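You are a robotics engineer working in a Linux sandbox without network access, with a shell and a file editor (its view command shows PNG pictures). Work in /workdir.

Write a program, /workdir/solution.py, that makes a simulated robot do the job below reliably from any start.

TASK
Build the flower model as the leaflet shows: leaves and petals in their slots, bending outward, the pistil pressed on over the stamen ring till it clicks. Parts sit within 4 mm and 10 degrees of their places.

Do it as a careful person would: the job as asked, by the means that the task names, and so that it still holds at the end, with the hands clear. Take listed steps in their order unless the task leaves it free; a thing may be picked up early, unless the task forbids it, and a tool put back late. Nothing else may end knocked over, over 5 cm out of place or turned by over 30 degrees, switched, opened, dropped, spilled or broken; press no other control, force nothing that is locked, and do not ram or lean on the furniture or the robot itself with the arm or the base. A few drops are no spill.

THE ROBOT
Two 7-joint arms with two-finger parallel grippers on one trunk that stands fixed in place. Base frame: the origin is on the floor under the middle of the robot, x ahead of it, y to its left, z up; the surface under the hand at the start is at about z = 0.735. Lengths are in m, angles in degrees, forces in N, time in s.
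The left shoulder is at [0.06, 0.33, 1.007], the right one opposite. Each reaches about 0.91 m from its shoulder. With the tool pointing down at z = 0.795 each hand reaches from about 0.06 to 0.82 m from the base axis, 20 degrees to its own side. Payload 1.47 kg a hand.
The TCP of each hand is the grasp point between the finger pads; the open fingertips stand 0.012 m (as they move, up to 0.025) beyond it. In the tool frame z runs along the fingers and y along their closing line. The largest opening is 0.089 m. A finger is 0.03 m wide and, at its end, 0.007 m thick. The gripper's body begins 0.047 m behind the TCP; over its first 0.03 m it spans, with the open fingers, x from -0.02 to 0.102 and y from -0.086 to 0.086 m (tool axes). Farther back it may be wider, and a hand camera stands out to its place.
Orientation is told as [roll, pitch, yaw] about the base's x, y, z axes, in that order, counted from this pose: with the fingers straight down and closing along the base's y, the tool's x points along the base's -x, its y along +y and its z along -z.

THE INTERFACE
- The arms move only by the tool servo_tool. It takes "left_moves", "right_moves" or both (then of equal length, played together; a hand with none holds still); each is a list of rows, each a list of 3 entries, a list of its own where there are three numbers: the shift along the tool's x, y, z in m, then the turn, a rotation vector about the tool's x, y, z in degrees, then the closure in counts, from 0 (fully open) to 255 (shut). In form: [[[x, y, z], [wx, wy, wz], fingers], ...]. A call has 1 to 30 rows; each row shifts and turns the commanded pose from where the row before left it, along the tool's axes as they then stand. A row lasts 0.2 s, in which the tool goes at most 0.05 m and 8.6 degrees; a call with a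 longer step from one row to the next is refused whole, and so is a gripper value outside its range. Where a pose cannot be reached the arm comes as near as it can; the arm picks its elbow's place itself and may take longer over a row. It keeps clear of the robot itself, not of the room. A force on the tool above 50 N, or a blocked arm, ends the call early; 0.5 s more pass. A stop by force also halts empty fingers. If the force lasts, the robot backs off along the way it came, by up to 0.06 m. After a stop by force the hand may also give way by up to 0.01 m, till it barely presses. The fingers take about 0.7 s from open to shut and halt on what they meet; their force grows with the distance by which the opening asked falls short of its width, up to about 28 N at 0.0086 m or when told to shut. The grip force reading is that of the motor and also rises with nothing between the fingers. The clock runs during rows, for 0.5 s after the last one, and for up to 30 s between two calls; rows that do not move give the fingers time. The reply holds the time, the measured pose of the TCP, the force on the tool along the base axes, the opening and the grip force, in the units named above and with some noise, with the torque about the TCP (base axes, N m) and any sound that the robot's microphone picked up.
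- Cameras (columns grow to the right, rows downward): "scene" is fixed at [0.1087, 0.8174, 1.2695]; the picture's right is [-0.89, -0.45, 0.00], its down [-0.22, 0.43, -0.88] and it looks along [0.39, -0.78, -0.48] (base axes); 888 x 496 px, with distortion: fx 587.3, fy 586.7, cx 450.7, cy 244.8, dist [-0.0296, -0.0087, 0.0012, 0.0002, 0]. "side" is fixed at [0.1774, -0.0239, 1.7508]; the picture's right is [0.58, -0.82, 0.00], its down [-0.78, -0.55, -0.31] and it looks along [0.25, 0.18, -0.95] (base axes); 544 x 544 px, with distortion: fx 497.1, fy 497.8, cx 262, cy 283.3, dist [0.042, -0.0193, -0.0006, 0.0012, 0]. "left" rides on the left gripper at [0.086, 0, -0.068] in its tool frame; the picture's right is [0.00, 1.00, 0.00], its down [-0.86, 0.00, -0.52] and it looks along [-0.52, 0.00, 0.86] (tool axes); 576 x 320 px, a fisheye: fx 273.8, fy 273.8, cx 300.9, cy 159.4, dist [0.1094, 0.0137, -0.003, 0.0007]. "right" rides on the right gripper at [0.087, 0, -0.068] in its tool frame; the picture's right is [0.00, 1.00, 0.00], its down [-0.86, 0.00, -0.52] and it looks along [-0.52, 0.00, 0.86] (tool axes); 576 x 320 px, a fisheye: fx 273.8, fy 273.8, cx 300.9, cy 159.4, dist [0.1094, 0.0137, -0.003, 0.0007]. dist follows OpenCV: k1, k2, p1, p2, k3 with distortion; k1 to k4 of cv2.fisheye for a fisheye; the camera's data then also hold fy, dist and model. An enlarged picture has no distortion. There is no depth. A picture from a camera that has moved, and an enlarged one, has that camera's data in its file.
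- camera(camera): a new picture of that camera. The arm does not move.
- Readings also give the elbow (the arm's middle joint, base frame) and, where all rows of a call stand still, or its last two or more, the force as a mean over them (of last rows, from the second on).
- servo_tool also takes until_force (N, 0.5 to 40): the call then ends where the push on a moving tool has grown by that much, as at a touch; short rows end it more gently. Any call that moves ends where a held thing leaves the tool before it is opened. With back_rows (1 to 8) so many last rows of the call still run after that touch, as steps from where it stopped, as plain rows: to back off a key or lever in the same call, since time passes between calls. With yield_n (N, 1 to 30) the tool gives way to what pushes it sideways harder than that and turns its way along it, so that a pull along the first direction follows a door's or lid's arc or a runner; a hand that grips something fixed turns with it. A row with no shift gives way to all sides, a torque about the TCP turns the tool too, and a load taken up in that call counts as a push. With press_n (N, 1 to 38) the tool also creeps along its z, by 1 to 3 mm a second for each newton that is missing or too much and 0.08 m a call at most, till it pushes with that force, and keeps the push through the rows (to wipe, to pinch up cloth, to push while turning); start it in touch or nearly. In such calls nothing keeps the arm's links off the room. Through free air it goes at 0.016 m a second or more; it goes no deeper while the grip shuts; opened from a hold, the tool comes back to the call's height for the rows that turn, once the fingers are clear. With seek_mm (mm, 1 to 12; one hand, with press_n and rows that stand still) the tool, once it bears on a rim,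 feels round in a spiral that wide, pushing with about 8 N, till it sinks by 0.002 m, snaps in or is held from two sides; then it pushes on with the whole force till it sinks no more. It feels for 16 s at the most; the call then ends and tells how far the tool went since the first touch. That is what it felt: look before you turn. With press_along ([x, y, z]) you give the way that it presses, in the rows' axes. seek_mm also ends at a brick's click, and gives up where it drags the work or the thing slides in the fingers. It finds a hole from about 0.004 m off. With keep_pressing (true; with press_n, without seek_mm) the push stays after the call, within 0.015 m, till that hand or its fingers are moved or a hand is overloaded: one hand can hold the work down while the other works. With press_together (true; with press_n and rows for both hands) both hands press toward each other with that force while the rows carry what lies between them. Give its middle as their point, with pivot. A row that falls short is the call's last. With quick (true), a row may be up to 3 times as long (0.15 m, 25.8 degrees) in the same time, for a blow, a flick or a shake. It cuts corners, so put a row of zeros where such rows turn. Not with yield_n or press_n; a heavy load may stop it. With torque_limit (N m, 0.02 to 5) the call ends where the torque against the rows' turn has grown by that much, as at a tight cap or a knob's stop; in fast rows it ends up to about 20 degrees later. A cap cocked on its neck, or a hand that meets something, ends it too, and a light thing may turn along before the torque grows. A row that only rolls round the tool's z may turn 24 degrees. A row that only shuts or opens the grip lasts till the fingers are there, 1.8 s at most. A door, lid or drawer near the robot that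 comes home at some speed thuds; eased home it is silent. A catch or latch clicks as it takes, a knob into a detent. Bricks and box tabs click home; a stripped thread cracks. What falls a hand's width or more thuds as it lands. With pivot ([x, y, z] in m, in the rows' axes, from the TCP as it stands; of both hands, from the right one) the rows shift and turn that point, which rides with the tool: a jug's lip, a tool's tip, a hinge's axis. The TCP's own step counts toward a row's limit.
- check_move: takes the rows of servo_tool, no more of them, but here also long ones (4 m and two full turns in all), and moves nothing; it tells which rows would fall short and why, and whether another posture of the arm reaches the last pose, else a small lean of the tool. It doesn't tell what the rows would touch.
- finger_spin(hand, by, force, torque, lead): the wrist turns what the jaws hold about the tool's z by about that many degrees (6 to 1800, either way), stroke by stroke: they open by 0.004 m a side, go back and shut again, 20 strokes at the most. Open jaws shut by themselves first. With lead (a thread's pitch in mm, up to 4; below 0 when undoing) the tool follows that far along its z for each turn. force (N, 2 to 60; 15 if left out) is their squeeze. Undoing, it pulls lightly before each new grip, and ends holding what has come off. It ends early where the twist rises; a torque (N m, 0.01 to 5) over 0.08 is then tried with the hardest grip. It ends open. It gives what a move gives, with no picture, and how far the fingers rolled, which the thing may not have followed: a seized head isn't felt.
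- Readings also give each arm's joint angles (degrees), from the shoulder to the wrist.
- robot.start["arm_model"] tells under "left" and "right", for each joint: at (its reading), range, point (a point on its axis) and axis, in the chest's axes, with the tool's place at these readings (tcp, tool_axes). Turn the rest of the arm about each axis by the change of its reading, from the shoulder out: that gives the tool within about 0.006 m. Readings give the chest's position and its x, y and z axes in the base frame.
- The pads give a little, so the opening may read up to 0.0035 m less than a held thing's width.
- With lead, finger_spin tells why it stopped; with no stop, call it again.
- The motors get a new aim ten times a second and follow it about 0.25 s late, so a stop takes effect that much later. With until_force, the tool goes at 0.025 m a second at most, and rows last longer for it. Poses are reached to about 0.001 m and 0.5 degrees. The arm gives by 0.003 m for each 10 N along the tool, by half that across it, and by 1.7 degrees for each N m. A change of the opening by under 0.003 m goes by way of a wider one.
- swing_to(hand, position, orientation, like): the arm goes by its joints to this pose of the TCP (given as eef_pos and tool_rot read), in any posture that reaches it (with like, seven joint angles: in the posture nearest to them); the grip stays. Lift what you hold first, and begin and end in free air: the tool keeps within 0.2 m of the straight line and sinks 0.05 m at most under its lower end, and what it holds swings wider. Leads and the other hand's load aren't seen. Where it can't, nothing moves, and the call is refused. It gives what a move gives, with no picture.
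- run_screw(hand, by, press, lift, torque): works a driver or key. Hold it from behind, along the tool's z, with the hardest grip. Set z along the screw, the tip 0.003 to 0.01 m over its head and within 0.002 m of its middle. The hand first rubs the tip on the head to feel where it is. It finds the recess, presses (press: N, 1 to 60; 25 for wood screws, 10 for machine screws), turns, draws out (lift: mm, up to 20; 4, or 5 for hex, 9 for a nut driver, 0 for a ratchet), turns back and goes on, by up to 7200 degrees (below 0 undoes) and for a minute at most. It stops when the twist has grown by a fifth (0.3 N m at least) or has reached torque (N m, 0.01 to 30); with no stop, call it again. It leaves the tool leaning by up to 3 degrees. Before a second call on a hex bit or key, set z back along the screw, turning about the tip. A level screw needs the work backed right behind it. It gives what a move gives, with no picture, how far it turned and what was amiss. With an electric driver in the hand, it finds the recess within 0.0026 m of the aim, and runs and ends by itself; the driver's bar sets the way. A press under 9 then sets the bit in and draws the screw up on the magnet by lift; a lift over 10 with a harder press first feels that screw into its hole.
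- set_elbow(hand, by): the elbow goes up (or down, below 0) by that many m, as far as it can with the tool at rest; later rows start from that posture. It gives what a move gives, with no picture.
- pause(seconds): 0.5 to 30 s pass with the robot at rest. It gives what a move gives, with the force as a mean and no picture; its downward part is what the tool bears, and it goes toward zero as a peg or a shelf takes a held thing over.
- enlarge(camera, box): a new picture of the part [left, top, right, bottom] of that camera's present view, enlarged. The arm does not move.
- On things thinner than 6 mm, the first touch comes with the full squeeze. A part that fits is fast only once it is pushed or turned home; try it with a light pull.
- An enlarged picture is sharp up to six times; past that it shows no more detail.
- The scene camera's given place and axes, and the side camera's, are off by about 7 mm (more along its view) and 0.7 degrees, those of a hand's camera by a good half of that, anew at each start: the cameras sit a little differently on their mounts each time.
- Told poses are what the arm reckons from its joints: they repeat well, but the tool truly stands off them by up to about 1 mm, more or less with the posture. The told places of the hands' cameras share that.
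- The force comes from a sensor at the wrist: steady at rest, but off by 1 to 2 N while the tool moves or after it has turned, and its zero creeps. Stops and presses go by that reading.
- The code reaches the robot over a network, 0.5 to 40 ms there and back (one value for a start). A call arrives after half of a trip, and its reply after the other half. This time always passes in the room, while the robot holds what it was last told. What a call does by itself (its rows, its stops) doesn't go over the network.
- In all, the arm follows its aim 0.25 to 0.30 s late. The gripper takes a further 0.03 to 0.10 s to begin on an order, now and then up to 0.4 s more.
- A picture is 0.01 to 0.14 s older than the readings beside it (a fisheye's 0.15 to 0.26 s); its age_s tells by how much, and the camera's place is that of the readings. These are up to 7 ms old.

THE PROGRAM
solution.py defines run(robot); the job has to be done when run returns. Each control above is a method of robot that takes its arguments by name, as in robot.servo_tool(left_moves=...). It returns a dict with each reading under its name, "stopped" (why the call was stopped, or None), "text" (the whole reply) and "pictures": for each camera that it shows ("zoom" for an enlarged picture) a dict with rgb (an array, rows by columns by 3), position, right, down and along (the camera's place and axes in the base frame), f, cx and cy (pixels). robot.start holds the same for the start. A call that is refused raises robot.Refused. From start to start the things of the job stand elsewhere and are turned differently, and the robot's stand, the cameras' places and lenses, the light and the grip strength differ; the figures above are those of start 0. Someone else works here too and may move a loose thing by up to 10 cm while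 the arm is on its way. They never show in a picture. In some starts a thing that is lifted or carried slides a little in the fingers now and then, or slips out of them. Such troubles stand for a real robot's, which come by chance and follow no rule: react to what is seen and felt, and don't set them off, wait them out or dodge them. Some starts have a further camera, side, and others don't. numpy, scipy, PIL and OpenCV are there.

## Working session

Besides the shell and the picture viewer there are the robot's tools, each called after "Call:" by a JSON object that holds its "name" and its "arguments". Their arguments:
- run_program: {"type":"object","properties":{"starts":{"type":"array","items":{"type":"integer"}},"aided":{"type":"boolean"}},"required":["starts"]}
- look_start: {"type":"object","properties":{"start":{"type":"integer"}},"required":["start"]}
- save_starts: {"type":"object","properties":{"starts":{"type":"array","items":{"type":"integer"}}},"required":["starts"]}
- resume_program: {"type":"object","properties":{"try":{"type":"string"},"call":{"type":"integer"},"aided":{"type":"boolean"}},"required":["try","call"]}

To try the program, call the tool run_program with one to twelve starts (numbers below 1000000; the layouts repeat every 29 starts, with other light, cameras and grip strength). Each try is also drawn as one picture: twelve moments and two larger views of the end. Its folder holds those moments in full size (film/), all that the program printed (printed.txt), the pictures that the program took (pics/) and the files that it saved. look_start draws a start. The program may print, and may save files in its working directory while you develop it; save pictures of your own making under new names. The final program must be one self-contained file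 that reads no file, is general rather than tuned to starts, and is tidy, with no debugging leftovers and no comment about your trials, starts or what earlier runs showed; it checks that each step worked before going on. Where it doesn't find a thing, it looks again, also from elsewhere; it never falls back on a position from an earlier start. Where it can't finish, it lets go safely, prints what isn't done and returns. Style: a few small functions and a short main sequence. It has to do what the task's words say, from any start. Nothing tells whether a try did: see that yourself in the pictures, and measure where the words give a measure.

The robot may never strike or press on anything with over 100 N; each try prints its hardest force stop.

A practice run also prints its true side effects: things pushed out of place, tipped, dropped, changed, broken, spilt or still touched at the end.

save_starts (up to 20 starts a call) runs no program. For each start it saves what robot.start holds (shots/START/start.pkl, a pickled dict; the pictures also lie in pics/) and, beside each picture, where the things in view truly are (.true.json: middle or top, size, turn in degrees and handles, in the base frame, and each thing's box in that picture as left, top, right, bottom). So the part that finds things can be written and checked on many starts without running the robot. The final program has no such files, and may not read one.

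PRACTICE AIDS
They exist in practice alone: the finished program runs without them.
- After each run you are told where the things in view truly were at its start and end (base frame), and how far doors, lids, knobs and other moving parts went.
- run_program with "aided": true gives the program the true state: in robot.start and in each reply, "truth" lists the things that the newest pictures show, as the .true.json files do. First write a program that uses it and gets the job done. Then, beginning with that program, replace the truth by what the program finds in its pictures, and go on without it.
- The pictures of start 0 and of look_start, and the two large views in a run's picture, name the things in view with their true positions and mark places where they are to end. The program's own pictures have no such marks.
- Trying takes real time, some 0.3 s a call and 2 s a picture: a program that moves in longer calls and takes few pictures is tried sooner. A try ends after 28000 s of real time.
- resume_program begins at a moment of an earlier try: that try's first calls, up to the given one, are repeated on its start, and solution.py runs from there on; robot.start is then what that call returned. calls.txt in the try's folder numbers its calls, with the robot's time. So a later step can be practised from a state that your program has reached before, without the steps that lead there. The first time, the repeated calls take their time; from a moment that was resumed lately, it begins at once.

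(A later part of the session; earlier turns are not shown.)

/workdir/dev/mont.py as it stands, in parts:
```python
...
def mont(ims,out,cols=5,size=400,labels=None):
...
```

```bash
cd /workdir; cat src/1_shapes.py src/2_vision.py
```

```text
"""Builds the flower model: two leaves, the stamen ring, the pistil, then five petals.

The hand cameras find each part by fitting its outline. A planner picks a grip that suits both
the part as it lies and its seat; where there is none, the part is first laid down handier.
Poses are 4 x 4 matrices in the base frame. Shapes are in mm, all other lengths in m.
"""
from dataclasses import dataclass
from itertools import product

import cv2
import numpy as np
from numpy.linalg import inv, norm
from scipy import ndimage
from scipy.spatial import cKDTree
from scipy.spatial.transform import Rotation

TABLE = 0.735
MM = 0.001


class Setback(Exception):
    """A step did not work out: look at the table again and plan anew."""


# ---------------------------------------------------------------- poses

def pose(place=(0, 0, 0), axes=np.eye(3)):
    matrix = np.eye(4)
    matrix[:3, :3], matrix[:3, 3] = axes, place
    return matrix


def turn(axis, degrees):
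    return pose(axes=Rotation.from_euler(axis, degrees, degrees=True).as_matrix())


def raised(frame, height):
    return pose((0, 0, height)) @ frame


def nudge(vector):
    return pose(vector[:3], Rotation.from_rotvec(vector[3:]).as_matrix())


def carry(frame, points):
    return points @ frame[:3, :3].T + frame[:3, 3]


def apart(a, b):
    """Distance and angle (degrees) between two poses."""
    cosine = (np.trace(a[:3, :3].T @ b[:3, :3]) - 1) / 2
    return norm(a[:3, 3] - b[:3, 3]), np.degrees(np.arccos(np.clip(cosine, -1, 1)))


def between(a, b, share):
    spin = Rotation.from_matrix(a[:3, :3].T @ b[:3, :3]).as_rotvec()
    return pose(a[:3, 3] + share * (b - a)[:3, 3],
                a[:3, :3] @ Rotation.from_rotvec(share * spin).as_matrix())


def unit(vector):
    return np.asarray(vector) / (norm(vector, axis=-1, keepdims=True) + 1e-12)


# ---------------------------------------------------------------- shapes

class Mesh:
    """Closed tubes, each given as rings of points."""

    def __init__(self, *tubes):
        points, faces, count = [], [], 0
        for tube in tubes:
            caps = tube[[0, -1]].mean(1, keepdims=True) + 0 * tube[:2]
            tube = np.concatenate([caps[:1], tube, caps[1:]])
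            here = count + np.arange(tube[..., 0].size).reshape(tube.shape[:2])
            beside = np.roll(here, -1, 1)
            faces.append(np.stack([here[:-1], beside[:-1], beside[1:], here[1:]], -1).reshape(-1, 4))
            points.append(tube.reshape(-1, 3))
            count += here.size
        self.points, self.faces = np.concatenate(points) * MM, np.concatenate(faces)
        self.middle = (self.points.min(0) + self.points.max(0)) / 2
        edges = np.stack([self.faces, np.roll(self.faces, -1, 1)], -1).reshape(-1, 2)
        key = edges.min(1) * count + edges.max(1)
        order = np.argsort(key, kind="stable")
        twins = np.flatnonzero(np.diff(key[order]) == 0)
        self.edges = edges[order[twins]]
        self.edge_faces = np.stack([order[twins], order[twins + 1]], 1) // 4


def lathe(profile, sides):
    """A round tube from rows of (radius, z) or (radius, z, x of the ring's middle)."""
    angle = np.arange(sides) * 2 * np.pi / sides
    return np.array([np.c_[r * np.cos(angle) + sum(x), r * np.sin(angle), z + 0 * angle]
                     for r, z, *x in profile])


def blade(length, thickness, bend, cup, half_widths):
    """A leaf or petal: its tab stands on the origin and the blade bends toward +x."""
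    along = np.linspace(0, 1, len(half_widths))
    chords = np.radians(np.polyval(bend, (along[1:] + along[:-1]) / 2))
    x = np.r_[0, 0, 0, np.cumsum(np.sin(chords)) * length * along[1]][:, None]
    z = np.r_[0, 5, 10, 10 + np.cumsum(np.cos(chords)) * length * along[1]][:, None]
    lean = np.r_[0, 0, np.radians(np.polyval(bend, along))][:, None]
    y = np.outer(np.r_[7, 7, half_widths], np.r_[np.linspace(-1, 1, 9), np.linspace(1, -1, 9)])
    out = np.repeat([0.5, -0.5], 9) * thickness - np.r_[0, 0, np.polyval(cup, along)][:, None] * y ** 2
    return np.stack([x + out * np.cos(lean), y, z - out * np.sin(lean)], -1)


def plate(half_x, half_y, y, z):
    run, side = np.linspace(-1, 1, 12, endpoint=False), np.ones(12)
    rim = np.c_[np.r_[run, side, -run, -side] * half_x, np.r_[-side, run, side, -run] * half_y + y]
    return np.array([np.c_[rim, np.full(48, height)] for height in (z - 0.05, z)])


def eight(tube):
    return [carry(turn("z", angle), tube) for angle in range(0, 360, 45)]


PETAL_MESH = Mesh(blade(79.8, 3.5, (10.7, 50.2, -0.8), (-0.007, 0.0018, 0.0094),
                        (7.0, 7.4, 8.9, 12.9, 16.0, 18.2, 20.3, 22.3, 23.9, 25.1, 25.7, 25.6, 24.6,
                         22.3, 18.5, 13.1, 2.2)))
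LEAF_MESH = Mesh(blade(96.5, 3.1, (-33.8, 87.6, -6.5), (-0.0071, 0.006, 0.0131),
                       (7.3, 7.5, 9.0, 12.7, 15.6, 17.0, 18.2, 18.8, 18.8, 18.4, 17.2, 15.8, 13.5,
                        11.0, 8.4, 5.2, 2.5)))
PISTIL_MESH = Mesh(lathe([(7, 0), (9.1, 3), (10.2, 6), (10.9, 9), (10.8, 12), (10, 15), (9.1, 18),
                          (7.5, 22), (5.8, 26), (5.7, 32), (5.6, 39), (5.5, 46), (5.4, 53),
                          (7.3, 56), (9.3, 58.5), (9.6, 61), (9.3, 63), (7.3, 65), (1, 66)], 24))
ANTHERS = eight(lathe([(2.7, 29.4, 20), (3.6, 33.2, 20), (3.6, 39.5, 20), (1.7, 43, 20)], 10))
FILAMENTS = eight(lathe([(1.5, 2, 11), (1.5, 7, 16), (1.5, 18, 18), (1.5, 29.4, 20)], 6))
ANTHER_MESH = Mesh(*ANTHERS)
RING_MESH = Mesh(lathe([(12, 0), (12, 6)], 24), *ANTHERS, *FILAMENTS)
BASE_TOP, DISC_TOP, PEG_TOP = 24.5, 118.5, 134
CROWN = lathe([(7.6, z) for z in np.linspace(BASE_TOP, 84, 9)]
              + [(13, 94), (19, 105.5), (41, 105.5), (42.4, 106.1), (43, 107.5), (43, 112),
                 (43, 116.5), (42.4, 117.9)] + [(r, DISC_TOP) for r in (41, 33, 25, 15, 4)]
              + [(4, 126), (4, PEG_TOP - 1), (3, PEG_TOP)], 48)
CROWN_MESH = Mesh(CROWN)
LABEL_MESH = Mesh(plate(28.4, 9.4, -44, BASE_TOP))
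STAND_MESH = Mesh(CROWN, lathe([(66, 0), (66, 12)] + [(r, BASE_TOP) for r in (66, 55, 40, 25)], 48))


def finger_reach(opening):
    """How far the fingertips stand beyond the TCP: their linkage swings on an arc."""
    return np.sqrt(0.055 ** 2 - (opening / 2 - 0.009) ** 2) - 0.030


def hand_boxes(opening):
    """The gripper as boxes (low corner, high corner) in the tool frame; the fingers come first."""
    gap, tip = opening / 2 / MM, finger_reach(opening) / MM
    knuckle = np.interp(gap, (0, 24, 45), (53, 74, 87))
    finger = [((-16, gap, tip - 40), (16, gap + 6.5, tip)),
              ((-9, gap + 6, tip - 45), (9, gap + 13.5, tip - 8)),
              ((-15, gap, -50), (15, gap + 19, tip - 40)),
              ((-9, gap, -50), (9, gap + 35, tip - 47)),
              ((-7, gap, -85), (7, knuckle, tip - 56))]
    boxes = [np.sort(np.array(box) * (1, side, 1), 0) for box in finger for side in (1, -1)]
    boxes += [((-28, -51, -85), (28, 51, -47)), ((-38, -51, -160), (38, 51, -85)),
              ((-57, -17, -122), (-30, 17, -82)), ((74, -14, -100), (110, 14, -65)),
              ((35, -8, -128), (80, 8, -88)), ((-42, -42, -300), (42, 42, -160))]
    return np.array(boxes) * MM


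def corners(boxes):
    return boxes[:, list(product((0, 1), repeat=3)), (0, 1, 2)]


# ---------------------------------------------------------------- pictures

# Hue, its spread (degrees) and least strength of each colour, counted from the table's colour.
COLOURS = {"pink": (-40, 22, 0.34), "green": (147, 21, 0.33), "lime": (110, 15, 0.33),
           "orange": (82, 14, 0.42), "blue": (-125, 30, 0.19)}


def sample(image, pixels, order=0, outside=0):
    return ndimage.map_coordinates(image, [pixels[..., 1], pixels[..., 0]], order=order, cval=outside)


class View:
    """An enlarged picture from a hand camera, its colours told relative to the table's."""

    def __init__(self, picture, hand):
        axes = np.column_stack([picture[axis] for axis in ("right", "down", "along")])
        self.told = pose(picture["position"], Rotation.from_matrix(axes).as_matrix())
        self.hand, self.focal, self.centre = hand, picture["f"], (picture["cx"], picture["cy"])
        self.light = cv2.GaussianBlur(np.float32(picture["rgb"] / hand.table_colour), (0, 0), 0.7)
        red, green, blue = np.log(self.light + 0.04).transpose(2, 0, 1)
        self.chroma = red - green + 1j * (green - blue)
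        self.visible = np.ones(red.shape, np.uint8)
        self.fields = {}

    @property
    def pose(self):
        return self.told @ self.hand.mount

    def pixels(self, points):
        local = carry(inv(self.pose), points)
        return local[..., :2] / np.maximum(local[..., 2:], 0.005) * self.focal + self.centre

    def hide(self, hand):
        """Marks what a gripper covers."""
        boxes = hand_boxes(hand.opening) + np.array([[-MM], [MM]])
        for box in carry(hand.pose, corners(boxes)):
            if carry(inv(self.pose), box)[:, 2].min() > 0.01:
                cv2.fillConvexPoly(self.visible, cv2.convexHull(np.int32(self.pixels(box))), 0)

    def mask(self, colour):
        if colour == "white":
            return np.uint8((self.light[..., 2] > 0.6) & (self.chroma.real < 0.03)
                            & (self.chroma.imag < 0.1))
        hue, spread, least = COLOURS[colour]
        off = np.angle(self.chroma * np.exp(-1j * np.radians(hue)), deg=True)
        return np.uint8((abs(off) < spread) & (abs(self.chroma) > least))

    def field(self, colour):
        """Distance in pixels to the border of a colour, below zero inside it."""
        if colour not in self.fields:
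            mask = cv2.medianBlur(self.mask(colour), 3)
            inner, outer = (cv2.distanceTransform(m, cv2.DIST_L2, 5) - 0.5 for m in (mask, 1 - mask))
            self.fields[colour] = cv2.GaussianBlur(np.where(mask, -inner, outer), (0, 0), 0.8)
        return self.fields[colour]

    def draw(self, mesh, frame):
        image = np.zeros_like(self.visible)
        for face in np.int32(self.pixels(carry(frame, mesh.points))[mesh.faces] * 16):
            cv2.fillConvexPoly(image, face, 1, cv2.LINE_8, 4)
        return image

    def outline(self, mesh, frame, covers=()):
        """The visible rim of a shape: points, outward normals in the picture, and weights."""
        pixels = self.pixels(carry(frame, mesh.points))
        quads = pixels[mesh.faces]
        a, b = quads[:, 2] - quads[:, 0], quads[:, 3] - quads[:, 1]
        facing = np.sign(a[:, 0] * b[:, 1] - a[:, 1] * b[:, 0])[mesh.edge_faces]
        rim = facing.prod(1) < 0
        ends = pixels[mesh.edges[rim]]
        run = ends[:, 1] - ends[:, 0]
        normals = unit(run[:, ::-1] * (1, -1)) * facing[rim, :1]
        free = self.visible & ~self.draw(mesh, frame)
        for cover in covers:
            free &= ~cover
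        keep = sample(free, ends.mean(1) + 2 * normals) > 0
        points = carry(frame, mesh.points[mesh.edges[rim]].mean(1))
        return points[keep], normals[keep], np.minimum(norm(run[keep], axis=1), 15) / 15

    def filled(self, mesh, colour, frame):
        """How many visible pixels of a shape have its colour, and how many there are."""
        area = self.draw(mesh, frame) & self.visible
        return np.array([np.count_nonzero(area & self.mask(colour)), np.count_nonzero(area)])


@dataclass(eq=False)
class Unknown:
    """A pose to be fitted, with how far it may be off along and about its own axes."""
    pose: np.ndarray
    slack: tuple


@dataclass(eq=False)
class Sighting:
    """A shape in a view. `shake` is an unknown error of the camera's pose."""
    view: View
    mesh: Mesh
    colour: str
    thing: Unknown
    shake: Unknown = None
    covers: tuple = ()
    matched: float = 0
    expected: float = 0


def slack(shift, degrees):
    return np.r_[np.ones(3) * shift, np.ones(3) * np.radians(degrees)]


def misfit(seen, reach):
    """Distances from a shape's rim to its colour's border, their weights, and their slopes."""
    view, field = seen.view, seen.view.field(seen.colour)
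    error = view.pose @ inv(seen.shake.pose) @ inv(view.pose) if seen.shake else np.eye(4)
    frame = error @ seen.thing.pose
    points, normals, weights = view.outline(seen.mesh, frame, seen.covers)
    pixels = view.pixels(points)
    inner, gaps, outer = (sample(field, pixels + k * normals, 1, 99) for k in (-1, 0, 1))
    agrees = (outer - inner > 0.8) & (outer < 99)
    seen.matched, seen.expected = weights @ (agrees & (abs(gaps) < 2)), weights.sum()

    def slopes(about):
        axes = about[:3, :3].T
        moves = [*axes, *(np.cross(axis, points - about[:3, 3]) for axis in axes)]
        return np.array([((view.pixels(points + 1e-5 * move) - pixels) * normals).sum(1)
                         for move in moves]).T / 1e-5

    return (gaps, weights * agrees / (1 + (gaps / reach) ** 2) ** 2,
            {seen.thing: slopes(frame), seen.shake: -slopes(view.pose)})


def fit(sightings, reach=25):
    """Moves the unknown poses till the shapes' rims lie on their colours' borders."""
    unknowns = list(dict.fromkeys(u for s in sightings for u in (s.thing, s.shake) if u))
    scale = np.concatenate([u.slack for u in unknowns])
    total = np.zeros(len(scale))
    for near in np.r_[np.geomspace(reach, 2, 11), 2, 2, 2]:
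        normal, pull = np.eye(len(scale)) * (1 + near ** 2 / 4), total.copy()
        for seen in sightings:
            gaps, weights, slopes = misfit(seen, near)
            rows = np.hstack([slopes.get(u, np.zeros((len(gaps), 6))) for u in unknowns]) * scale
            normal += rows.T @ (rows * weights[:, None])
            pull += rows.T @ (weights * gaps)
        step = -np.linalg.solve(normal, pull)
        total += step
        for unknown, move in zip(unknowns, (step * scale).reshape(-1, 6)):
            unknown.pose = unknown.pose @ nudge(move)


def match(sightings):
    """The share of the rims that the last fit found where it expected them."""
    return sum(s.matched for s in sightings) / (sum(s.expected for s in sightings) + 1)
```

```bash
cd /workdir; cat src/3_arms.py dev/t_survey.py dev/rec.py dev/mont.py; cat tools_list.py
```

```text
# ---------------------------------------------------------------- arms

UPPER_ARM = np.array([0.0525, 0, 0.293])
FOREARM = np.array([-0.0775, 0, 0.3425])
WRIST = np.array([-0.076, 0, 0.247])
WIDEST = 0.0888


def spins(axis, angles):
    return Rotation.from_rotvec(np.outer(angles, np.eye(3)[axis])).as_matrix()


class Hand:
    """One arm with its gripper and camera. Both hands share one dict of readings."""

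    def __init__(self, robot, name, readings):
        self.robot, self.name, self.readings = robot, name, readings
        self.side = 1 if name == "left" else -1
        model = robot.start["arm_model"][name]
        self.shoulder = np.add(model["point"][0], robot.start["chest position"])
        self.limits = np.array(model["range"])
        self.mount = np.eye(4)
        self.table_colour = np.median(robot.start["pictures"][name]["rgb"][:120, 150:430], (0, 1))
        self.closure = 0

    @property
    def pose(self):
        lean = turn("xyz", self.readings[self.name + "_tool_rot"])
        return pose(self.readings[self.name + "_eef_pos"]) @ lean @ turn("y", 180)

    @property
    def opening(self):
        return self.readings[self.name + "_gripper_width"]

    def strain(self, poses):
        """A quick measure of how awkward tool poses are; infinite where out of reach."""
        along = poses[..., :3, 2]
        back = poses[..., :3, 3] - WRIST[2] * along
        arm = back - self.shoulder
        stretch = np.hypot((arm * along).sum(-1), norm(np.cross(arm, along), axis=-1) + WRIST[0])
        across = -self.side * np.where(self.side * along[..., 1] > 0, back[..., 1], poses[..., 1, 3])
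        cost = (1 - along[..., 2] + 20 * np.maximum(stretch - 0.59, 0)
                + 8 * np.maximum(0.3 - stretch, 0) + 8 * np.maximum(across - 0.08, 0))
        return np.where((stretch < 0.642) & (across < 0.25) & (back[..., 0] > 0.16), cost, np.inf)

    def postures(self, target):
        """Joint angles, elbows and wrists of the postures that reach a tool pose."""
        q7 = np.radians(np.arange(-168, 169, 4.0)).repeat(4)
        wrist_flip, shoulder_flip = np.arange(len(q7)) % 2, np.arange(len(q7)) // 2 % 2
        link6 = target[:3, :3] @ spins(2, np.pi - q7)
        wrist = target[:3, 3] - link6 @ WRIST
        span = np.einsum("nji,nj->ni", link6, wrist - self.shoulder)
        upper, fore = norm(UPPER_ARM), norm(FOREARM)
        bend = ((span ** 2).sum(1) - upper ** 2 - fore ** 2) / (2 * upper * fore)
        q4 = np.arccos(UPPER_ARM @ FOREARM / upper / fore) + np.arccos(np.clip(bend, -1, 1))
        arm = spins(1, -q4) @ UPPER_ARM + FOREARM
        sine = -span[:, 1] / arm[:, 0]
        q5 = np.arctan2(sine, (1 - 2 * wrist_flip) * np.sqrt(np.maximum(1 - sine ** 2, 0)))
        q6 = np.arctan2(arm[:, 0] * np.cos(q5), arm[:, 2]) - np.arctan2(span[:, 0], span[:, 2])
        link3 = link6 @ spins(1, -q6) @ spins(2, -q5) @ spins(1, -q4)
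        q1 = np.arctan2(link3[:, 1, 2], link3[:, 0, 2]) + np.pi * shoulder_flip
        q2 = np.arccos(np.clip(link3[:, 2, 2], -1, 1)) * (1 - 2 * shoulder_flip)
        q3 = np.arctan2(link3[:, 2, 1], -link3[:, 2, 0]) + np.pi * shoulder_flip
        joints = np.degrees(np.c_[q1, q2, q3, q4, q5, q6, q7])
        joints[:, ::2] *= -self.side
        real = (abs(bend) < 1) & (abs(sine) < 1)
        return (joints[real] + 180) % 360 - 180, self.shoulder + link3[real] @ UPPER_ARM, wrist[real]

    def posture(self, target):
        """The best posture for a tool pose (elbow up, wrist off the table) and its cost."""
        joints, elbow, wrist = self.postures(target)
        if not len(joints):
            return None, np.inf
        room = np.minimum(joints - self.limits[:, 0], self.limits[:, 1] - joints).min(1)
        sideways = unit(np.cross(wrist - self.shoulder, elbow - self.shoulder))
        upright = unit(np.cross(wrist - self.shoulder, (0, 0, 1)))
        height = wrist[:, 2] - TABLE
        cost = (1 - (sideways * upright).sum(1) + np.maximum(25 - room, 0) / 15
                + ((joints[:, [0, 2, 4]] / (250, 200, 250)) ** 2).sum(1)
                + 20 * np.maximum(0.14 - height, 0))
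        cost[(room < 6) | (height < 0.095) | (elbow[:, 2] < TABLE + 0.2)] = np.inf
        return joints[cost.argmin()], cost.min()

    def call(self, control, **arguments):
        try:
            reply = getattr(self.robot, control)(**arguments)
        except self.robot.Refused as refusal:
            raise Setback(f"{control} was refused: {refusal}") from None
        self.readings.update(reply)
        return reply

    def servo(self, rows, **options):
        return self.call("servo_tool", **{self.name + "_moves": rows}, **options)

    def still(self, count):
        return [[[0, 0, 0], [0, 0, 0], self.closure]] * count

    def grip(self, opening):
        self.closure = int(np.clip(round(255 * (1 - opening / WIDEST)), 0, 255))
        self.servo(self.still(2))

    def slide(self, target, step, **options):
        """Goes straight toward a pose, easing in and out, by at most `step` a row."""
        start = self.pose
        distance, angle = apart(start, target)
        count = int(np.clip(np.ceil(1.5 * max(distance / step, angle / 8)), 1, 28))
        shares = np.linspace(0, 1, count + 1)
        path = [between(start, target, share) for share in shares ** 2 * (3 - 2 * shares)]
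        moves = [inv(a) @ b for a, b in zip(path, path[1:])]
        rows = [[move[:3, 3].tolist(), Rotation.from_matrix(move[:3, :3]).as_rotvec(True).tolist(),
                 self.closure] for move in moves]
        return self.servo(rows + self.still(2), **options)

    def move(self, target, step=0.03, **options):
        self.arrive(self.slide(target, step, **options), target)

    def swing(self, target, like=None):
        """Goes by the joints to a pose in free air, in the posture that suits the pose `like`."""
        joints, _ = self.posture(target if like is None else like)
        if joints is None:
            raise Setback("a pose is out of reach")
        lean = Rotation.from_matrix((target @ turn("y", 180))[:3, :3]).as_euler("xyz", degrees=True)
        self.arrive(self.call("swing_to", hand=self.name, position=target[:3, 3].tolist(),
                              orientation=lean.tolist(), like=joints.tolist()), target)

    def arrive(self, reply, target):
        distance, angle = apart(self.pose, target)
        if reply["stopped"] or distance > 0.008 or angle > 4:
            raise Setback(reply["stopped"] or "the arm fell short of a pose")

    def viewpoint(self, eye, target, top):
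        """The tool pose that puts the camera at `eye`, facing `target`, its top toward `top`."""
        along = unit(np.subtract(target, eye))
        right = unit(np.cross(along, top))
        camera = pose(eye, np.column_stack([right, np.cross(along, right), along]))
        return camera @ inv(pose((0.086, 0, -0.068)) @ turn("y", -31) @ turn("z", 90))

    def zoom_box(self, target, radius):
        """The part of the fisheye picture that shows a ball."""
        lens = self.robot.start["pictures"][self.name]
        camera = self.pose @ pose((0.086, 0, -0.068)) @ turn("y", -31) @ turn("z", 90)
        square = carry(inv(camera), target) + radius * np.array([(1, 0, 0), (-1, 0, 0), (0, 1, 0), (0, -1, 0)])
        angle = np.arctan2(norm(square[:, :2], axis=1), square[:, 2])[:, None]
        pixels = unit(square[:, :2]) * lens["f"] * angle * (1 + lens["dist"][0] * angle ** 2)
        pixels += (lens["cx"], lens["cy"])
        size = np.array(lens["rgb"].shape[1::-1])
        low = np.clip(pixels.min(0), 0, size - 40)
        return np.r_[low, np.clip(pixels.max(0), low + 40, size)].astype(int).tolist()


def run(robot):
    rd=dict(robot.start); H=[Hand(robot,n,rd) for n in('left','right')]
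    def snap(h,box):
        v=View(h.call('enlarge',camera=h.name,box=box)['pictures']['zoom'],h)
        for k in H: v.hide(k)
        return v
    for h in sorted(H,key=lambda h:abs(h.pose[1,3])):
        T=h.viewpoint((.47,.22*h.side,1.25),(.52,.17*h.side,TABLE),(1,0,0)); h.swing(T); note(h.posture(T),rd[h.name+'_joint angles'])
    h.servo(h.still(1))
    for h in H: snap(h,[50,0,550,320])
    things={}
    for t in robot.start['truth']+rd['truth']: things[t['name'],tuple(np.round(t['centre'],2))]=t
    for (n,_),t in things.items():
        if n=='flower stand': S=np.array(t['centre'])
        if n in('flower stand','green leaf','pink petal','pistil','stamen ring'):
            for h in H: snap(h,h.zoom_box(np.array(t['centre']),.1)); note('ZOOM',n,t['centre'])
    for h in H:
        az=np.arctan2(*(h.shoulder-S)[1::-1])
        for da,el,top in ((-25,50,90),(0,55,0),(25,45,-90)):
            a=az+np.radians(da); d=np.array([np.cos(a),np.sin(a),0]); eye=S+.36*(d*np.cos(np.radians(el))+[0,0,np.sin(np.radians(el))])
            T=h.viewpoint(eye,S,carry(turn('z',top),-d))
            try: h.swing(T)
            except Setback as e: note(e); continue
            note(h.posture(T),rd[h.name+'_joint angles']); h.servo(h.still(1)); snap(h,h.zoom_box(S,.11)); note('CAL')
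        T=h.viewpoint((.40,.5*h.side,1.13),S+[0,0,.08],(0,0,-1)); h.swing(T); note(h.posture(T),rd[h.name+'_joint angles']); h.servo(h.still(1)); snap(h,h.zoom_box(S,.11)); note('CAL')


# ======== dev recorder
import pickle as _pk, time as _tm, traceback as _tb
_LOG = []; _TXT = []
def note(*a):
    _TXT.append(f"[{len(_LOG)} {_LOG[-1][3] if _LOG else 0}] " + " ".join(str(np.round(x, 4).tolist()) if isinstance(x, (np.ndarray, float, np.floating)) else str(x) for x in a))
class _Rec:
    def __init__(s, r): s.r = r; s.start = r.start; s.Refused = r.Refused; s.t = 0
    def __getattr__(s, n):
        def f(**k):
            try: o = getattr(s.r, n)(**k)
            except s.r.Refused as e:
                _LOG.append((n, k, str(e), s.t)); note('REFUSED', n, e); raise
            s.t = o.get('clock', s.t)
            c = dict(o); c['pictures'] = {a: {x: y for x, y in p.items() if x != 'rgb'} for a, p in o['pictures'].items()}
            _LOG.append((n, k, c, s.t))
            for l in o['text'].split('\n'):
                if n not in ('enlarge', 'camera') and not l.startswith(('left_', 'right_', 'clock', 'chest', 'left joints', 'right joints', 'stops so far')): note('   >>', l[:150])
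            return o
        return f
_run = run
def run(robot):
    t = _tm.process_time()
    try: _run(_Rec(robot))
    except Exception: note(_tb.format_exc()); raise
    finally:
        note('cpu', _tm.process_time() - t)
        _pk.dump((dict(robot.start), _LOG), open('log.pkl', 'wb')); open('notes.txt', 'w').write('\n'.join(_TXT) + '\n')
import sys,pickle,numpy as np,cv2
def mont(ims,out,cols=5,size=400,labels=None):
    rows=(len(ims)+cols-1)//cols
    hh=int(size*max(m.shape[0]/m.shape[1] for m in ims))
    W=np.zeros((rows*hh,cols*size,3),np.uint8)
    for i,m in enumerate(ims):
        h=int(size*m.shape[0]/m.shape[1]); m=cv2.resize(np.ascontiguousarray(m),(size,h),interpolation=cv2.INTER_AREA)
        cv2.putText(m,str(labels[i] if labels else i),(4,16),0,0.55,(255,255,0),1,cv2.LINE_AA)
        W[i//cols*hh:i//cols*hh+h,i%cols*size:i%cols*size+size]=m
    cv2.imwrite(out,W[...,::-1])
if __name__=='__main__':
    L=pickle.load(open(sys.argv[1],'rb')); tags=sys.argv[2].split(',')
    idx=[i for i,r in enumerate(L) if r['tag'] in tags]
    mont([L[i]['pic']['rgb'] for i in idx],sys.argv[3],labels=idx)
import json,glob,pickle,sys
for s in range(29):
    try: d=pickle.load(open(f'shots/{s}/start.pkl','rb'))
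    except: continue
    best=[]
    for f in glob.glob(f'shots/{s}/pics/*.true.json'):
        for t in json.load(open(f))['things']:
            if not any(b['name']==t['name'] and b['centre']==t['centre'] for b in best): best.append(t)
    print('==',s,list(d['pictures']),d['left_eef_pos'],d['right_eef_pos'],d['chest position'])
    for t in best: print('   ',t['name'],t['centre'],t['size'],t['yaw'],t['tilt'],t['foot_top_z'], {k:v for k,v in t.items() if k not in('name','centre','size','yaw','tilt','foot_top_z','box')} or '')
```

Call:
{"name": "run_program", "arguments": {"starts": [0,1,2,3], "aided": true}}

```text
start 0: the program ran to its end; ended at 43 s after 49 calls; force stops 0; side effects: none; picture: runs/008_start0/film.png
truly, at the start (base frame, m): flower stand middle [0.572, 0.096, 0.802], turned -83.0 degrees; green leaf middle [0.456, 0.226, 0.74], turned 153.0 degrees; green leaf middle [0.445, 0.41, 0.74], turned 172.0 degrees; stamen ring middle [0.698, 0.34, 0.764], turned 150.0 degrees; pink petal middle [0.436, -0.225, 0.737], turned -120.0 degrees; pink petal middle [0.674, -0.015, 0.737], turned 87.0 degrees; pink petal middle [0.402, 0.097, 0.737], turned -19.0 degrees; pink petal middle [0.571, -0.24, 0.745], turned 163.0 degrees; pink petal middle [0.744, 0.022, 0.737], turned 136.0 degrees; pistil middle [0.662, 0.198, 0.768], turned 10.0 degrees; petal board middle [0.596, -0.161, 0.745], turned -90.0 degrees; leaf board middle [0.666, 0.308, 0.747], turned -91.0 degrees
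truly, at the end (base frame, m): flower stand middle [0.572, 0.096, 0.802], turned -83.0 degrees; green leaf middle [0.456, 0.226, 0.74], turned 153.0 degrees; green leaf middle [0.445, 0.41, 0.74], turned 172.0 degrees; stamen ring middle [0.698, 0.34, 0.764], turned 150.0 degrees; pink petal middle [0.436, -0.225, 0.737], turned -120.0 degrees; pink petal middle [0.674, -0.015, 0.737], turned 87.0 degrees; pink petal middle [0.402, 0.097, 0.737], turned -19.0 degrees; pink petal middle [0.571, -0.24, 0.745], turned 163.0 degrees; pink petal middle [0.744, 0.022, 0.737], turned 136.0 degrees; pistil middle [0.662, 0.198, 0.768], turned 10.0 degrees; folded blue t-shirt middle [0.576, -0.467, 0.766], turned -89.0 degrees; folded green t-shirt middle [0.578, -0.463, 0.745], turned -91.0 degrees; leaf board middle [0.666, 0.308, 0.747], turned -91.0 degrees

start 1: the program ran to its end; ended at 48 s after 49 calls; force stops 0; side effects: none; picture: runs/008_start1/film.png
truly, at the start (base frame, m): flower stand middle [0.47, -0.086, 0.802], turned 112.0 degrees; green leaf middle [0.697, 0.156, 0.744], turned 138.0 degrees; green leaf middle [0.469, 0.079, 0.744], turned -83.0 degrees; stamen ring middle [0.633, 0.242, 0.764], turned 82.0 degrees; pink petal middle [0.815, -0.313, 0.737], turned -43.0 degrees; pink petal middle [0.677, -0.163, 0.737], turned 76.0 degrees; pink petal middle [0.467, -0.331, 0.741], turned 76.0 degrees; pink petal middle [0.608, -0.243, 0.741], turned 142.0 degrees; pink petal middle [0.655, 0.019, 0.737], turned -166.0 degrees; pistil middle [0.591, -0.165, 0.768], turned -137.0 degrees; petal board middle [0.578, -0.321, 0.745], turned -86.0 degrees; leaf board middle [0.595, 0.18, 0.747], turned -90.0 degrees
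truly, at the end (base frame, m): flower stand middle [0.47, -0.086, 0.802], turned 112.0 degrees; green leaf middle [0.697, 0.156, 0.744], turned 138.0 degrees; green leaf middle [0.469, 0.079, 0.744], turned -83.0 degrees; stamen ring middle [0.633, 0.242, 0.764], turned 82.0 degrees; pink petal middle [0.815, -0.313, 0.737], turned -43.0 degrees; pink petal middle [0.677, -0.163, 0.737], turned 76.0 degrees; pink petal middle [0.467, -0.331, 0.741], turned 76.0 degrees; pink petal middle [0.608, -0.243, 0.741], turned 142.0 degrees; pink petal middle [0.655, 0.019, 0.737], turned -166.0 degrees; pistil middle [0.591, -0.165, 0.768], turned -137.0 degrees; petal board middle [0.578, -0.321, 0.745], turned -86.0 degrees; folded blue t-shirt middle [0.576, -0.617, 0.766], turned -89.0 degrees

start 2: the program ran to its end; ended at 39 s after 49 calls; force stops 0; side effects: none; picture: runs/008_start2/film.png
truly, at the start (base frame, m): flower stand middle [0.64, -0.074, 0.802], turned 10.0 degrees; green leaf middle [0.753, -0.02, 0.74], turned 148.0 degrees; green leaf middle [0.635, 0.122, 0.742], turned -77.0 degrees; stamen ring middle [0.622, 0.187, 0.764], turned -108.0 degrees; pink petal middle [0.493, -0.119, 0.737], turned 105.0 degrees; pink petal middle [0.682, -0.38, 0.745], turned 58.0 degrees; pink petal middle [0.575, -0.314, 0.745], turned -108.0 degrees; pink petal middle [0.788, -0.112, 0.737], turned 65.0 degrees; pink petal middle [0.552, -0.213, 0.738], turned 6.0 degrees; pistil middle [0.754, 0.094, 0.768], turned 65.0 degrees; petal board middle [0.62, -0.317, 0.745], turned -112.0 degrees
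truly, at the end (base frame, m): flower stand middle [0.64, -0.074, 0.802], turned 10.0 degrees; green leaf middle [0.753, -0.02, 0.74], turned 148.0 degrees; green leaf middle [0.635, 0.122, 0.742], turned -77.0 degrees; stamen ring middle [0.622, 0.187, 0.764], turned -108.0 degrees; pink petal middle [0.493, -0.119, 0.737], turned 105.0 degrees; pink petal middle [0.682, -0.38, 0.745], turned 58.0 degrees; pink petal middle [0.575, -0.314, 0.745], turned -108.0 degrees; pink petal middle [0.788, -0.112, 0.737], turned 65.0 degrees; pink petal middle [0.552, -0.213, 0.738], turned 6.0 degrees; pistil middle [0.754, 0.094, 0.768], turned 65.0 degrees; petal board middle [0.62, -0.317, 0.745], turned -112.0 degrees; folded blue t-shirt middle [0.626, -0.617, 0.766], turned -89.0 degrees

start 3: the program ran to its end; ended at 39 s after 49 calls; force stops 0; side effects: none; picture: runs/008_start3/film.png
truly, at the start (base frame, m): flower stand middle [0.621, -0.025, 0.802], turned 154.0 degrees; green leaf middle [0.821, -0.103, 0.74], turned -46.0 degrees; green leaf middle [0.49, 0.291, 0.74], turned -35.0 degrees; stamen ring middle [0.565, 0.152, 0.756], turned -121.0 degrees; pink petal middle [0.539, -0.172, 0.737], turned 117.0 degrees; pink petal middle [0.776, -0.348, 0.745], turned -118.0 degrees; pink petal middle [0.818, 0.031, 0.737], turned 152.0 degrees; pink petal middle [0.62, -0.308, 0.745], turned 18.0 degrees; pink petal middle [0.681, -0.184, 0.737], turned -19.0 degrees; pistil middle [0.728, 0.244, 0.776], turned 103.0 degrees; petal board middle [0.686, -0.331, 0.745], turned -99.0 degrees; leaf board middle [0.695, 0.18, 0.747], turned -90.0 degrees
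truly, at the end (base frame, m): flower stand middle [0.621, -0.025, 0.802], turned 154.0 degrees; green leaf middle [0.821, -0.103, 0.74], turned -46.0 degrees; green leaf middle [0.49, 0.291, 0.74], turned -35.0 degrees; stamen ring middle [0.565, 0.152, 0.756], turned -121.0 degrees; pink petal middle [0.539, -0.172, 0.737], turned 117.0 degrees; pink petal middle [0.776, -0.348, 0.745], turned -118.0 degrees; pink petal middle [0.818, 0.031, 0.737], turned 152.0 degrees; pink petal middle [0.62, -0.308, 0.745], turned 18.0 degrees; pink petal middle [0.681, -0.184, 0.737], turned -19.0 degrees; pistil middle [0.728, 0.244, 0.776], turned 103.0 degrees
```

```bash
cd /workdir; cat runs/008_start0/notes.txt | cut -c1-200; ls runs/008_start0/pics | head -80 | tr '\n' ' '; python3 -c "
import pickle
s,L=pickle.load(open('runs/008_start0/log.pkl','rb'))
for i,l in enumerate(L): print(i,l[0],l[1] if l[0]=='enlarge' else '', list(l[2]['pictures']) if isinstance(l[2],dict) else l[2])
print(L[3][2]['truth'])
" | cut -c1-1500 | tail -52
```

```text
[1 4.1] (array([ 15.67432746, -41.87572362,   3.92971676, 138.33943433,
        -6.19829616,  47.43354464,  24.        ]), np.float64(0.008356145499115352)) [15.1, -42.1, 4.4, 138.6, -5.8, 47.0, 23.6]
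[2 8.4] (array([ 15.63747636, -41.86367172,   3.98303138, 138.33041908,
        -6.16320901,  47.42881216,  24.        ]), np.float64(0.008431258999905617)) [14.2, -41.9, 5.0, 138.4, -5.0, 47.3, 23.4]
[6 9.1] ZOOM flower stand [0.572, 0.096, 0.802]
[7 9.1] ZOOM flower stand [0.572, 0.096, 0.802]
[8 9.1] ZOOM green leaf [0.456, 0.226, 0.74]
[9 9.1] ZOOM green leaf [0.456, 0.226, 0.74]
[10 9.1] ZOOM green leaf [0.445, 0.41, 0.74]
[11 9.1] ZOOM green leaf [0.445, 0.41, 0.74]
[12 9.1] ZOOM stamen ring [0.698, 0.34, 0.764]
[13 9.1] ZOOM stamen ring [0.698, 0.34, 0.764]
[14 9.1] ZOOM pink petal [0.436, -0.225, 0.737]
[15 9.1] ZOOM pink petal [0.436, -0.225, 0.737]
[16 9.1] ZOOM pink petal [0.674, -0.015, 0.737]
[17 9.1] ZOOM pink petal [0.674, -0.015, 0.737]
[18 9.1] ZOOM pink petal [0.402, 0.097, 0.737]
[19 9.1] ZOOM pink petal [0.402, 0.097, 0.737]
[20 9.1] ZOOM pink petal [0.571, -0.24, 0.745]
[21 9.1] ZOOM pink petal [0.571, -0.24, 0.745]
[22 9.1] ZOOM pink petal [0.744, 0.022, 0.737]
[23 9.1] ZOOM pink petal [0.744, 0.022, 0.737]
[24 9.1] ZOOM pistil [0.662, 0.198, 0.768]
[25 9.1] ZOOM pistil [0.662, 0.198, 0.768]
[26 12.5] (array([ 43.18615212, -22.48881084,   2.76474681, 148.70372834,
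       112.36735811, -30.17937694, -28.        ]), np.float64(0.2322826912321132)) [43.2, -22.7, 2.8, 149.1, 111.8, -30.0, -27.6]
[28 13.3] CAL
[29 16.1] (array([   9.5202531 ,  -42.40646123,   23.91353892,  161.86412961,
        155.48225462,    8.87189762, -140.        ]), np.float64(0.8525000893007595)) [7.3, -43.2, 27.2, 162.4, 152.4, 9.8, -134.9]
[31 16.8] CAL
[32 22.9] (array([  40.63318477,  -32.27796985,  -32.08776607,  156.2121188 ,
       -120.17390562,  -11.81122882,   28.        ]), np.float64(0.3515943991186165)) [39.3, -32.5, -31.7, 157.5, -115.4, -12.1, 22.7]
[34 23.6] CAL
[35 27.2] (array([-18.59208328, -18.99091342,  -7.77525647, 116.49770739,
        27.10910055,  84.59086727,  84.        ]), np.float64(0.020870661139326854)) [-18.3, -19.2, -7.9, 116.7, 26.9, 84.2, 84.2]
[37 27.9] CAL
[38 31.7] (array([  46.53873357,  -14.50394212,    1.76206783,  143.40273421,
         71.71515438,    7.90362595, -136.        ]), np.float64(0.11705693024837473)) [48.2, -14.5, 0.3, 143.6, 71.0, 7.3, -135.4]
[40 32.5] CAL
[41 35.9] (array([ 17.7946341 ,  -6.52591914,  20.61490608, 162.29429049,
        -3.3786758 , -42.29170689,   4.        ]), np.float64(0.43629703888208154)) [21.0, -6.2, 18.1, 162.4, -1.9, -42.6, 2.9]
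[43 36.6] CAL
[44 38.4] (array([ -1.32643828, -17.45987084,  46.06781458, 155.79269422,
        29.07373045, -14.51113754,  56.        ]), np.float64(0.09186495460703448)) [-0.4, -17.2, 45.7, 155.6, 31.5, -14.7, 53.7]
[46 39.1] CAL
[47 42.0] (array([-14.58718509, -17.66497926, -14.92477973, 114.26320348,
        31.73469314,  91.58293299,  76.        ]), np.float64(0.03149605467688648)) [-15.8, -17.5, -14.0, 114.2, 31.9, 91.8, 75.9]
[49 42.8] CAL
[49 42.8] cpu 0.6018
000_left.json 000_left.png 000_right.json 000_right.png 000_scene.json 000_scene.png 000_side.json 000_side.png 005_zoom.json 005_zoom.png 006_zoom.json 006_zoom.png 007_zoom.json 007_zoom.png 008_zoom.json 008_zoom.png 009_zoom.json 009_zoom.png 010_zoom.json 010_zoom.png 011_zoom.json 011_zoom.png 012_zoom.json 012_zoom.png 013_zoom.json 013_zoom.png 014_zoom.json 014_zoom.png 015_zoom.json 015_zoom.png 016_zoom.json 016_zoom.png 017_zoom.json 017_zoom.png 018_zoom.json 018_zoom.png 019_zoom.json 019_zoom.png 020_zoom.json 020_zoom.png 021_zoom.json 021_zoom.png 022_zoom.json 022_zoom.png 023_zoom.json 023_zoom.png 024_zoom.json 024_zoom.png 025_zoom.json 025_zoom.png 026_zoom.json 026_zoom.png 029_zoom.json 029_zoom.png 033_zoom.json 033_zoom.png 037_zoom.json 037_zoom.png 041_zoom.json 041_zoom.png 044_zoom.json 044_zoom.png 048_zoom.json 048_zoom.png 051_zoom.json 051_zoom.png 055_zoom.json 055_zoom.png 0 swing_to  []
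1 swing_to  []
2 servo_tool  []
3 enlarge {'camera': 'left', 'box': [50, 0, 550, 320]} ['zoom']
4 enlarge {'camera': 'right', 'box': [50, 0, 550, 320]} ['zoom']
5 enlarge {'camera': 'left', 'box': [289, 70, 403, 184]} ['zoom']
6 enlarge {'camera': 'right', 'box': [113, 78, 206, 183]} ['zoom']
7 enlarge {'camera': 'left', 'box': [218, 139, 324, 246]} ['zoom']
8 enlarge {'camera': 'right', 'box': [87, 144, 161, 234]} ['zoom']
9 enlarge {'camera': 'left', 'box': [127, 144, 224, 249]} ['zoom']
10 enlarge {'camera': 'right', 'box': [40, 151, 97, 231]} ['zoom']
11 enlarge {'camera': 'left', 'box': [164, 16, 265, 115]} ['zoom']
12 enlarge {'camera': 'right', 'box': [58, 47, 121, 128]} ['zoom']
13 enlarge {'camera': 'left', 'box': [438, 154, 512, 243]} ['zoom']
14 enlarge {'camera': 'right', 'box': [275, 151, 382, 256]} ['zoom']
15 enlarge {'camera': 'left', 'box': [341, 42, 432, 135]} ['zoom']
16 enlarge {'camera': 'right', 'box': [180, 41, 273, 134]} ['zoom']
17 enlarge {'camera': 'left', 'box': [286, 169, 389, 271]} ['zoom']
18 enlarge {'camera': 'right', 'box': [130, 169, 217, 264]} ['zoom']
19 enlarge {'camera': 'left', 'box': [443, 95, 516, 183]} ['zoom']
20 enlarge {'camera': 'right', 'box': [283, 80, 388, 185]} ['zoom']
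21 enlarge {'camera': 'left', 'box': [323, 13, 414, 101]} ['zoom']
22 enlarge {'camera': 'right', 'box': [169, 15, 257, 102]} ['zoom']
23 enlarge {'camera': 'left', 'box': [234, 31, 341, 135]} ['zoom']
24 enlarge {'camera': 'right', 'box': [94, 51, 171, 140]} ['zoom']
25 swing_to  []
26 servo_tool  []
27 enlarge {'camera': 'left', 'box': [218, 77, 382, 241]} ['zoom']
28 swing_to  []
29 servo_tool  []
30 enlarge {'camera': 'left', 'box': [218, 77, 382, 241]} ['zoom']
31 swing_to  []
32 servo_tool  []
33 enlarge {'camera': 'left', 'box': [218, 77, 382, 241]} ['zoom']
34 swing_to  []
35 servo_tool  []
36 enlarge {'camera': 'left', 'box': [245, 71, 355, 180]} ['zoom']
37 swing_to  []
38 servo_tool  []
39 enlarge {'camera': 'right', 'box': [218, 76, 382, 240]} ['zoom']
40 swing_to  []
41 servo_tool  []
42 enlarge {'camera': 'right', 'box': [218, 77, 382, 241]} ['zoom']
43 swing_to  []
44 servo_tool  []
45 enlarge {'camera': 'right', 'box': [218, 77, 382, 241]} ['zoom']
46 swing_to  []
47 servo_tool  []
48 enlarge {'camera': 'right', 'box': [257, 88, 343, 173]} ['zoom']
[{'name': 'flower stand', 'centre': [0.572, 0.096, 0.802], 'size': [0.132, 0.132, 0.134], 'yaw': -83.0, 'tilt': 0, 'foot_top_z': [0.735, 0.869]}, {'name': 'green leaf', 'centre': [0.456, 0.226, 0.74], 'size': [0.044, 0.037, 0.095], 'yaw': 153.0, 'tilt': 76, 'foot_top_z': [0.701, 0.78]}, {'name': 'green leaf', 'centre': [0.445, 0.41, 0.74], 'size': [0.044, 0.037, 0.095], 'yaw': 172.0, 'tilt': 76, 'foot_top_z': [0.701, 0.78]}, {'name': 'stamen ring', 'centre': [0.698, 0.34, 0.764], 'size': [0.047, 0.047, 0.043], 'yaw': 150.0, 'tilt': 0, 'foot_top_z': [0.743, 0.786]}, {'name': 'pink petal', 'centre': [0.436, -0.225, 0.737], 'size': [0.038, 0.051, 0.08], 'yaw': -120.0, 'tilt': 66, 'foot_top_z': [0.704, 0.771]}, {'name':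 'pink petal', 'centre': [0.674, -0.015, 0.737], 'size': [0.038, 0.051, 0.08], 'yaw': 87.0, 'tilt': 66, 'foot_top_z': [0.704, 0.771]}, {'name': 'pink petal', 'centre': [0.402, 0.097, 0.737], 'size': [0.038, 0.051, 0.08], 'yaw': -19.0, 'tilt': 66, 'foot_top_z': [0.704, 0.771]}, {'name': 'pink petal', 'centre': [0.571, -0.24, 0.745], 'size': [0.038, 0.051, 0.08], 'yaw': 163.0, 'tilt': 66, 'foot_top_z': [0.712, 0.779]}, {'name': 'pink petal', 'centre': [0.744, 0.022, 0.737], 'size': [0.038, 0.051, 0.08], 'yaw': 136.0, 'tilt': 66, 'foot_top_z': [0.704, 0.771]}, {'name': 'pistil', 'centre': [0.662, 0.198, 0.768], 'size': [0.022, 0.022, 0.066], 'yaw': 10.0, 'tilt': 0, 'foot_top_z': [0.735, 0.801]}, {'name': 'petal board', 'centre': [0.596, -0.161, 0.745], 'size': [0.18, 
```

```bash
cd /workdir; cat > dev/load.py <<'EOF'
import pickle,glob,cv2,numpy as np,sys,os
sys.path.insert(0,'/workdir/dev')
from mont import mont
def load(run):
    run=run if os.path.isdir(run) else '/workdir/runs/'+run
    s,L=pickle.load(open(run+'/log.pkl','rb'))
    fs=sorted(glob.glob(run+'/pics/*_zoom.png'),key=lambda f:int(os.path.basename(f).split('_')[0]))
    idx=[i for i,l in enumerate(L) if l[0]=='enlarge' and isinstance(l[2],dict)]
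    for i,f in zip(idx[::-1],fs[::-1]) if len(fs)>len(idx) else zip(idx,fs): L[i][2]['pictures']['zoom']['file']=f
    return s,L,idx
def pic(l):
    p=dict(l[2]['pictures']['zoom']); p['rgb']=cv2.imread(p['file'])[...,::-1].copy(); return p
EOF
python3 -c "
import sys; sys.path.insert(0,'dev')
from load import *
ims=[]
for k in range(4):
    s,L,idx=load(f'008_start{k}'); ims+=[pic(L[i])['rgb'] for i in idx[:2]]; print(ims[-1].shape,pic(L[3])['f'])
mont(ims,'pics/m.png',cols=4,size=480)
s,L,idx=load('008_start3'); mont([pic(L[i])['rgb'] for i in idx[2:]],'pics/m2.png',cols=7,size=280,labels=idx[2:])
"
```

```text
(576, 576, 3) 232.6
(576, 576, 3) 232.6
(576, 576, 3) 232.6
(576, 576, 3) 232.6
```

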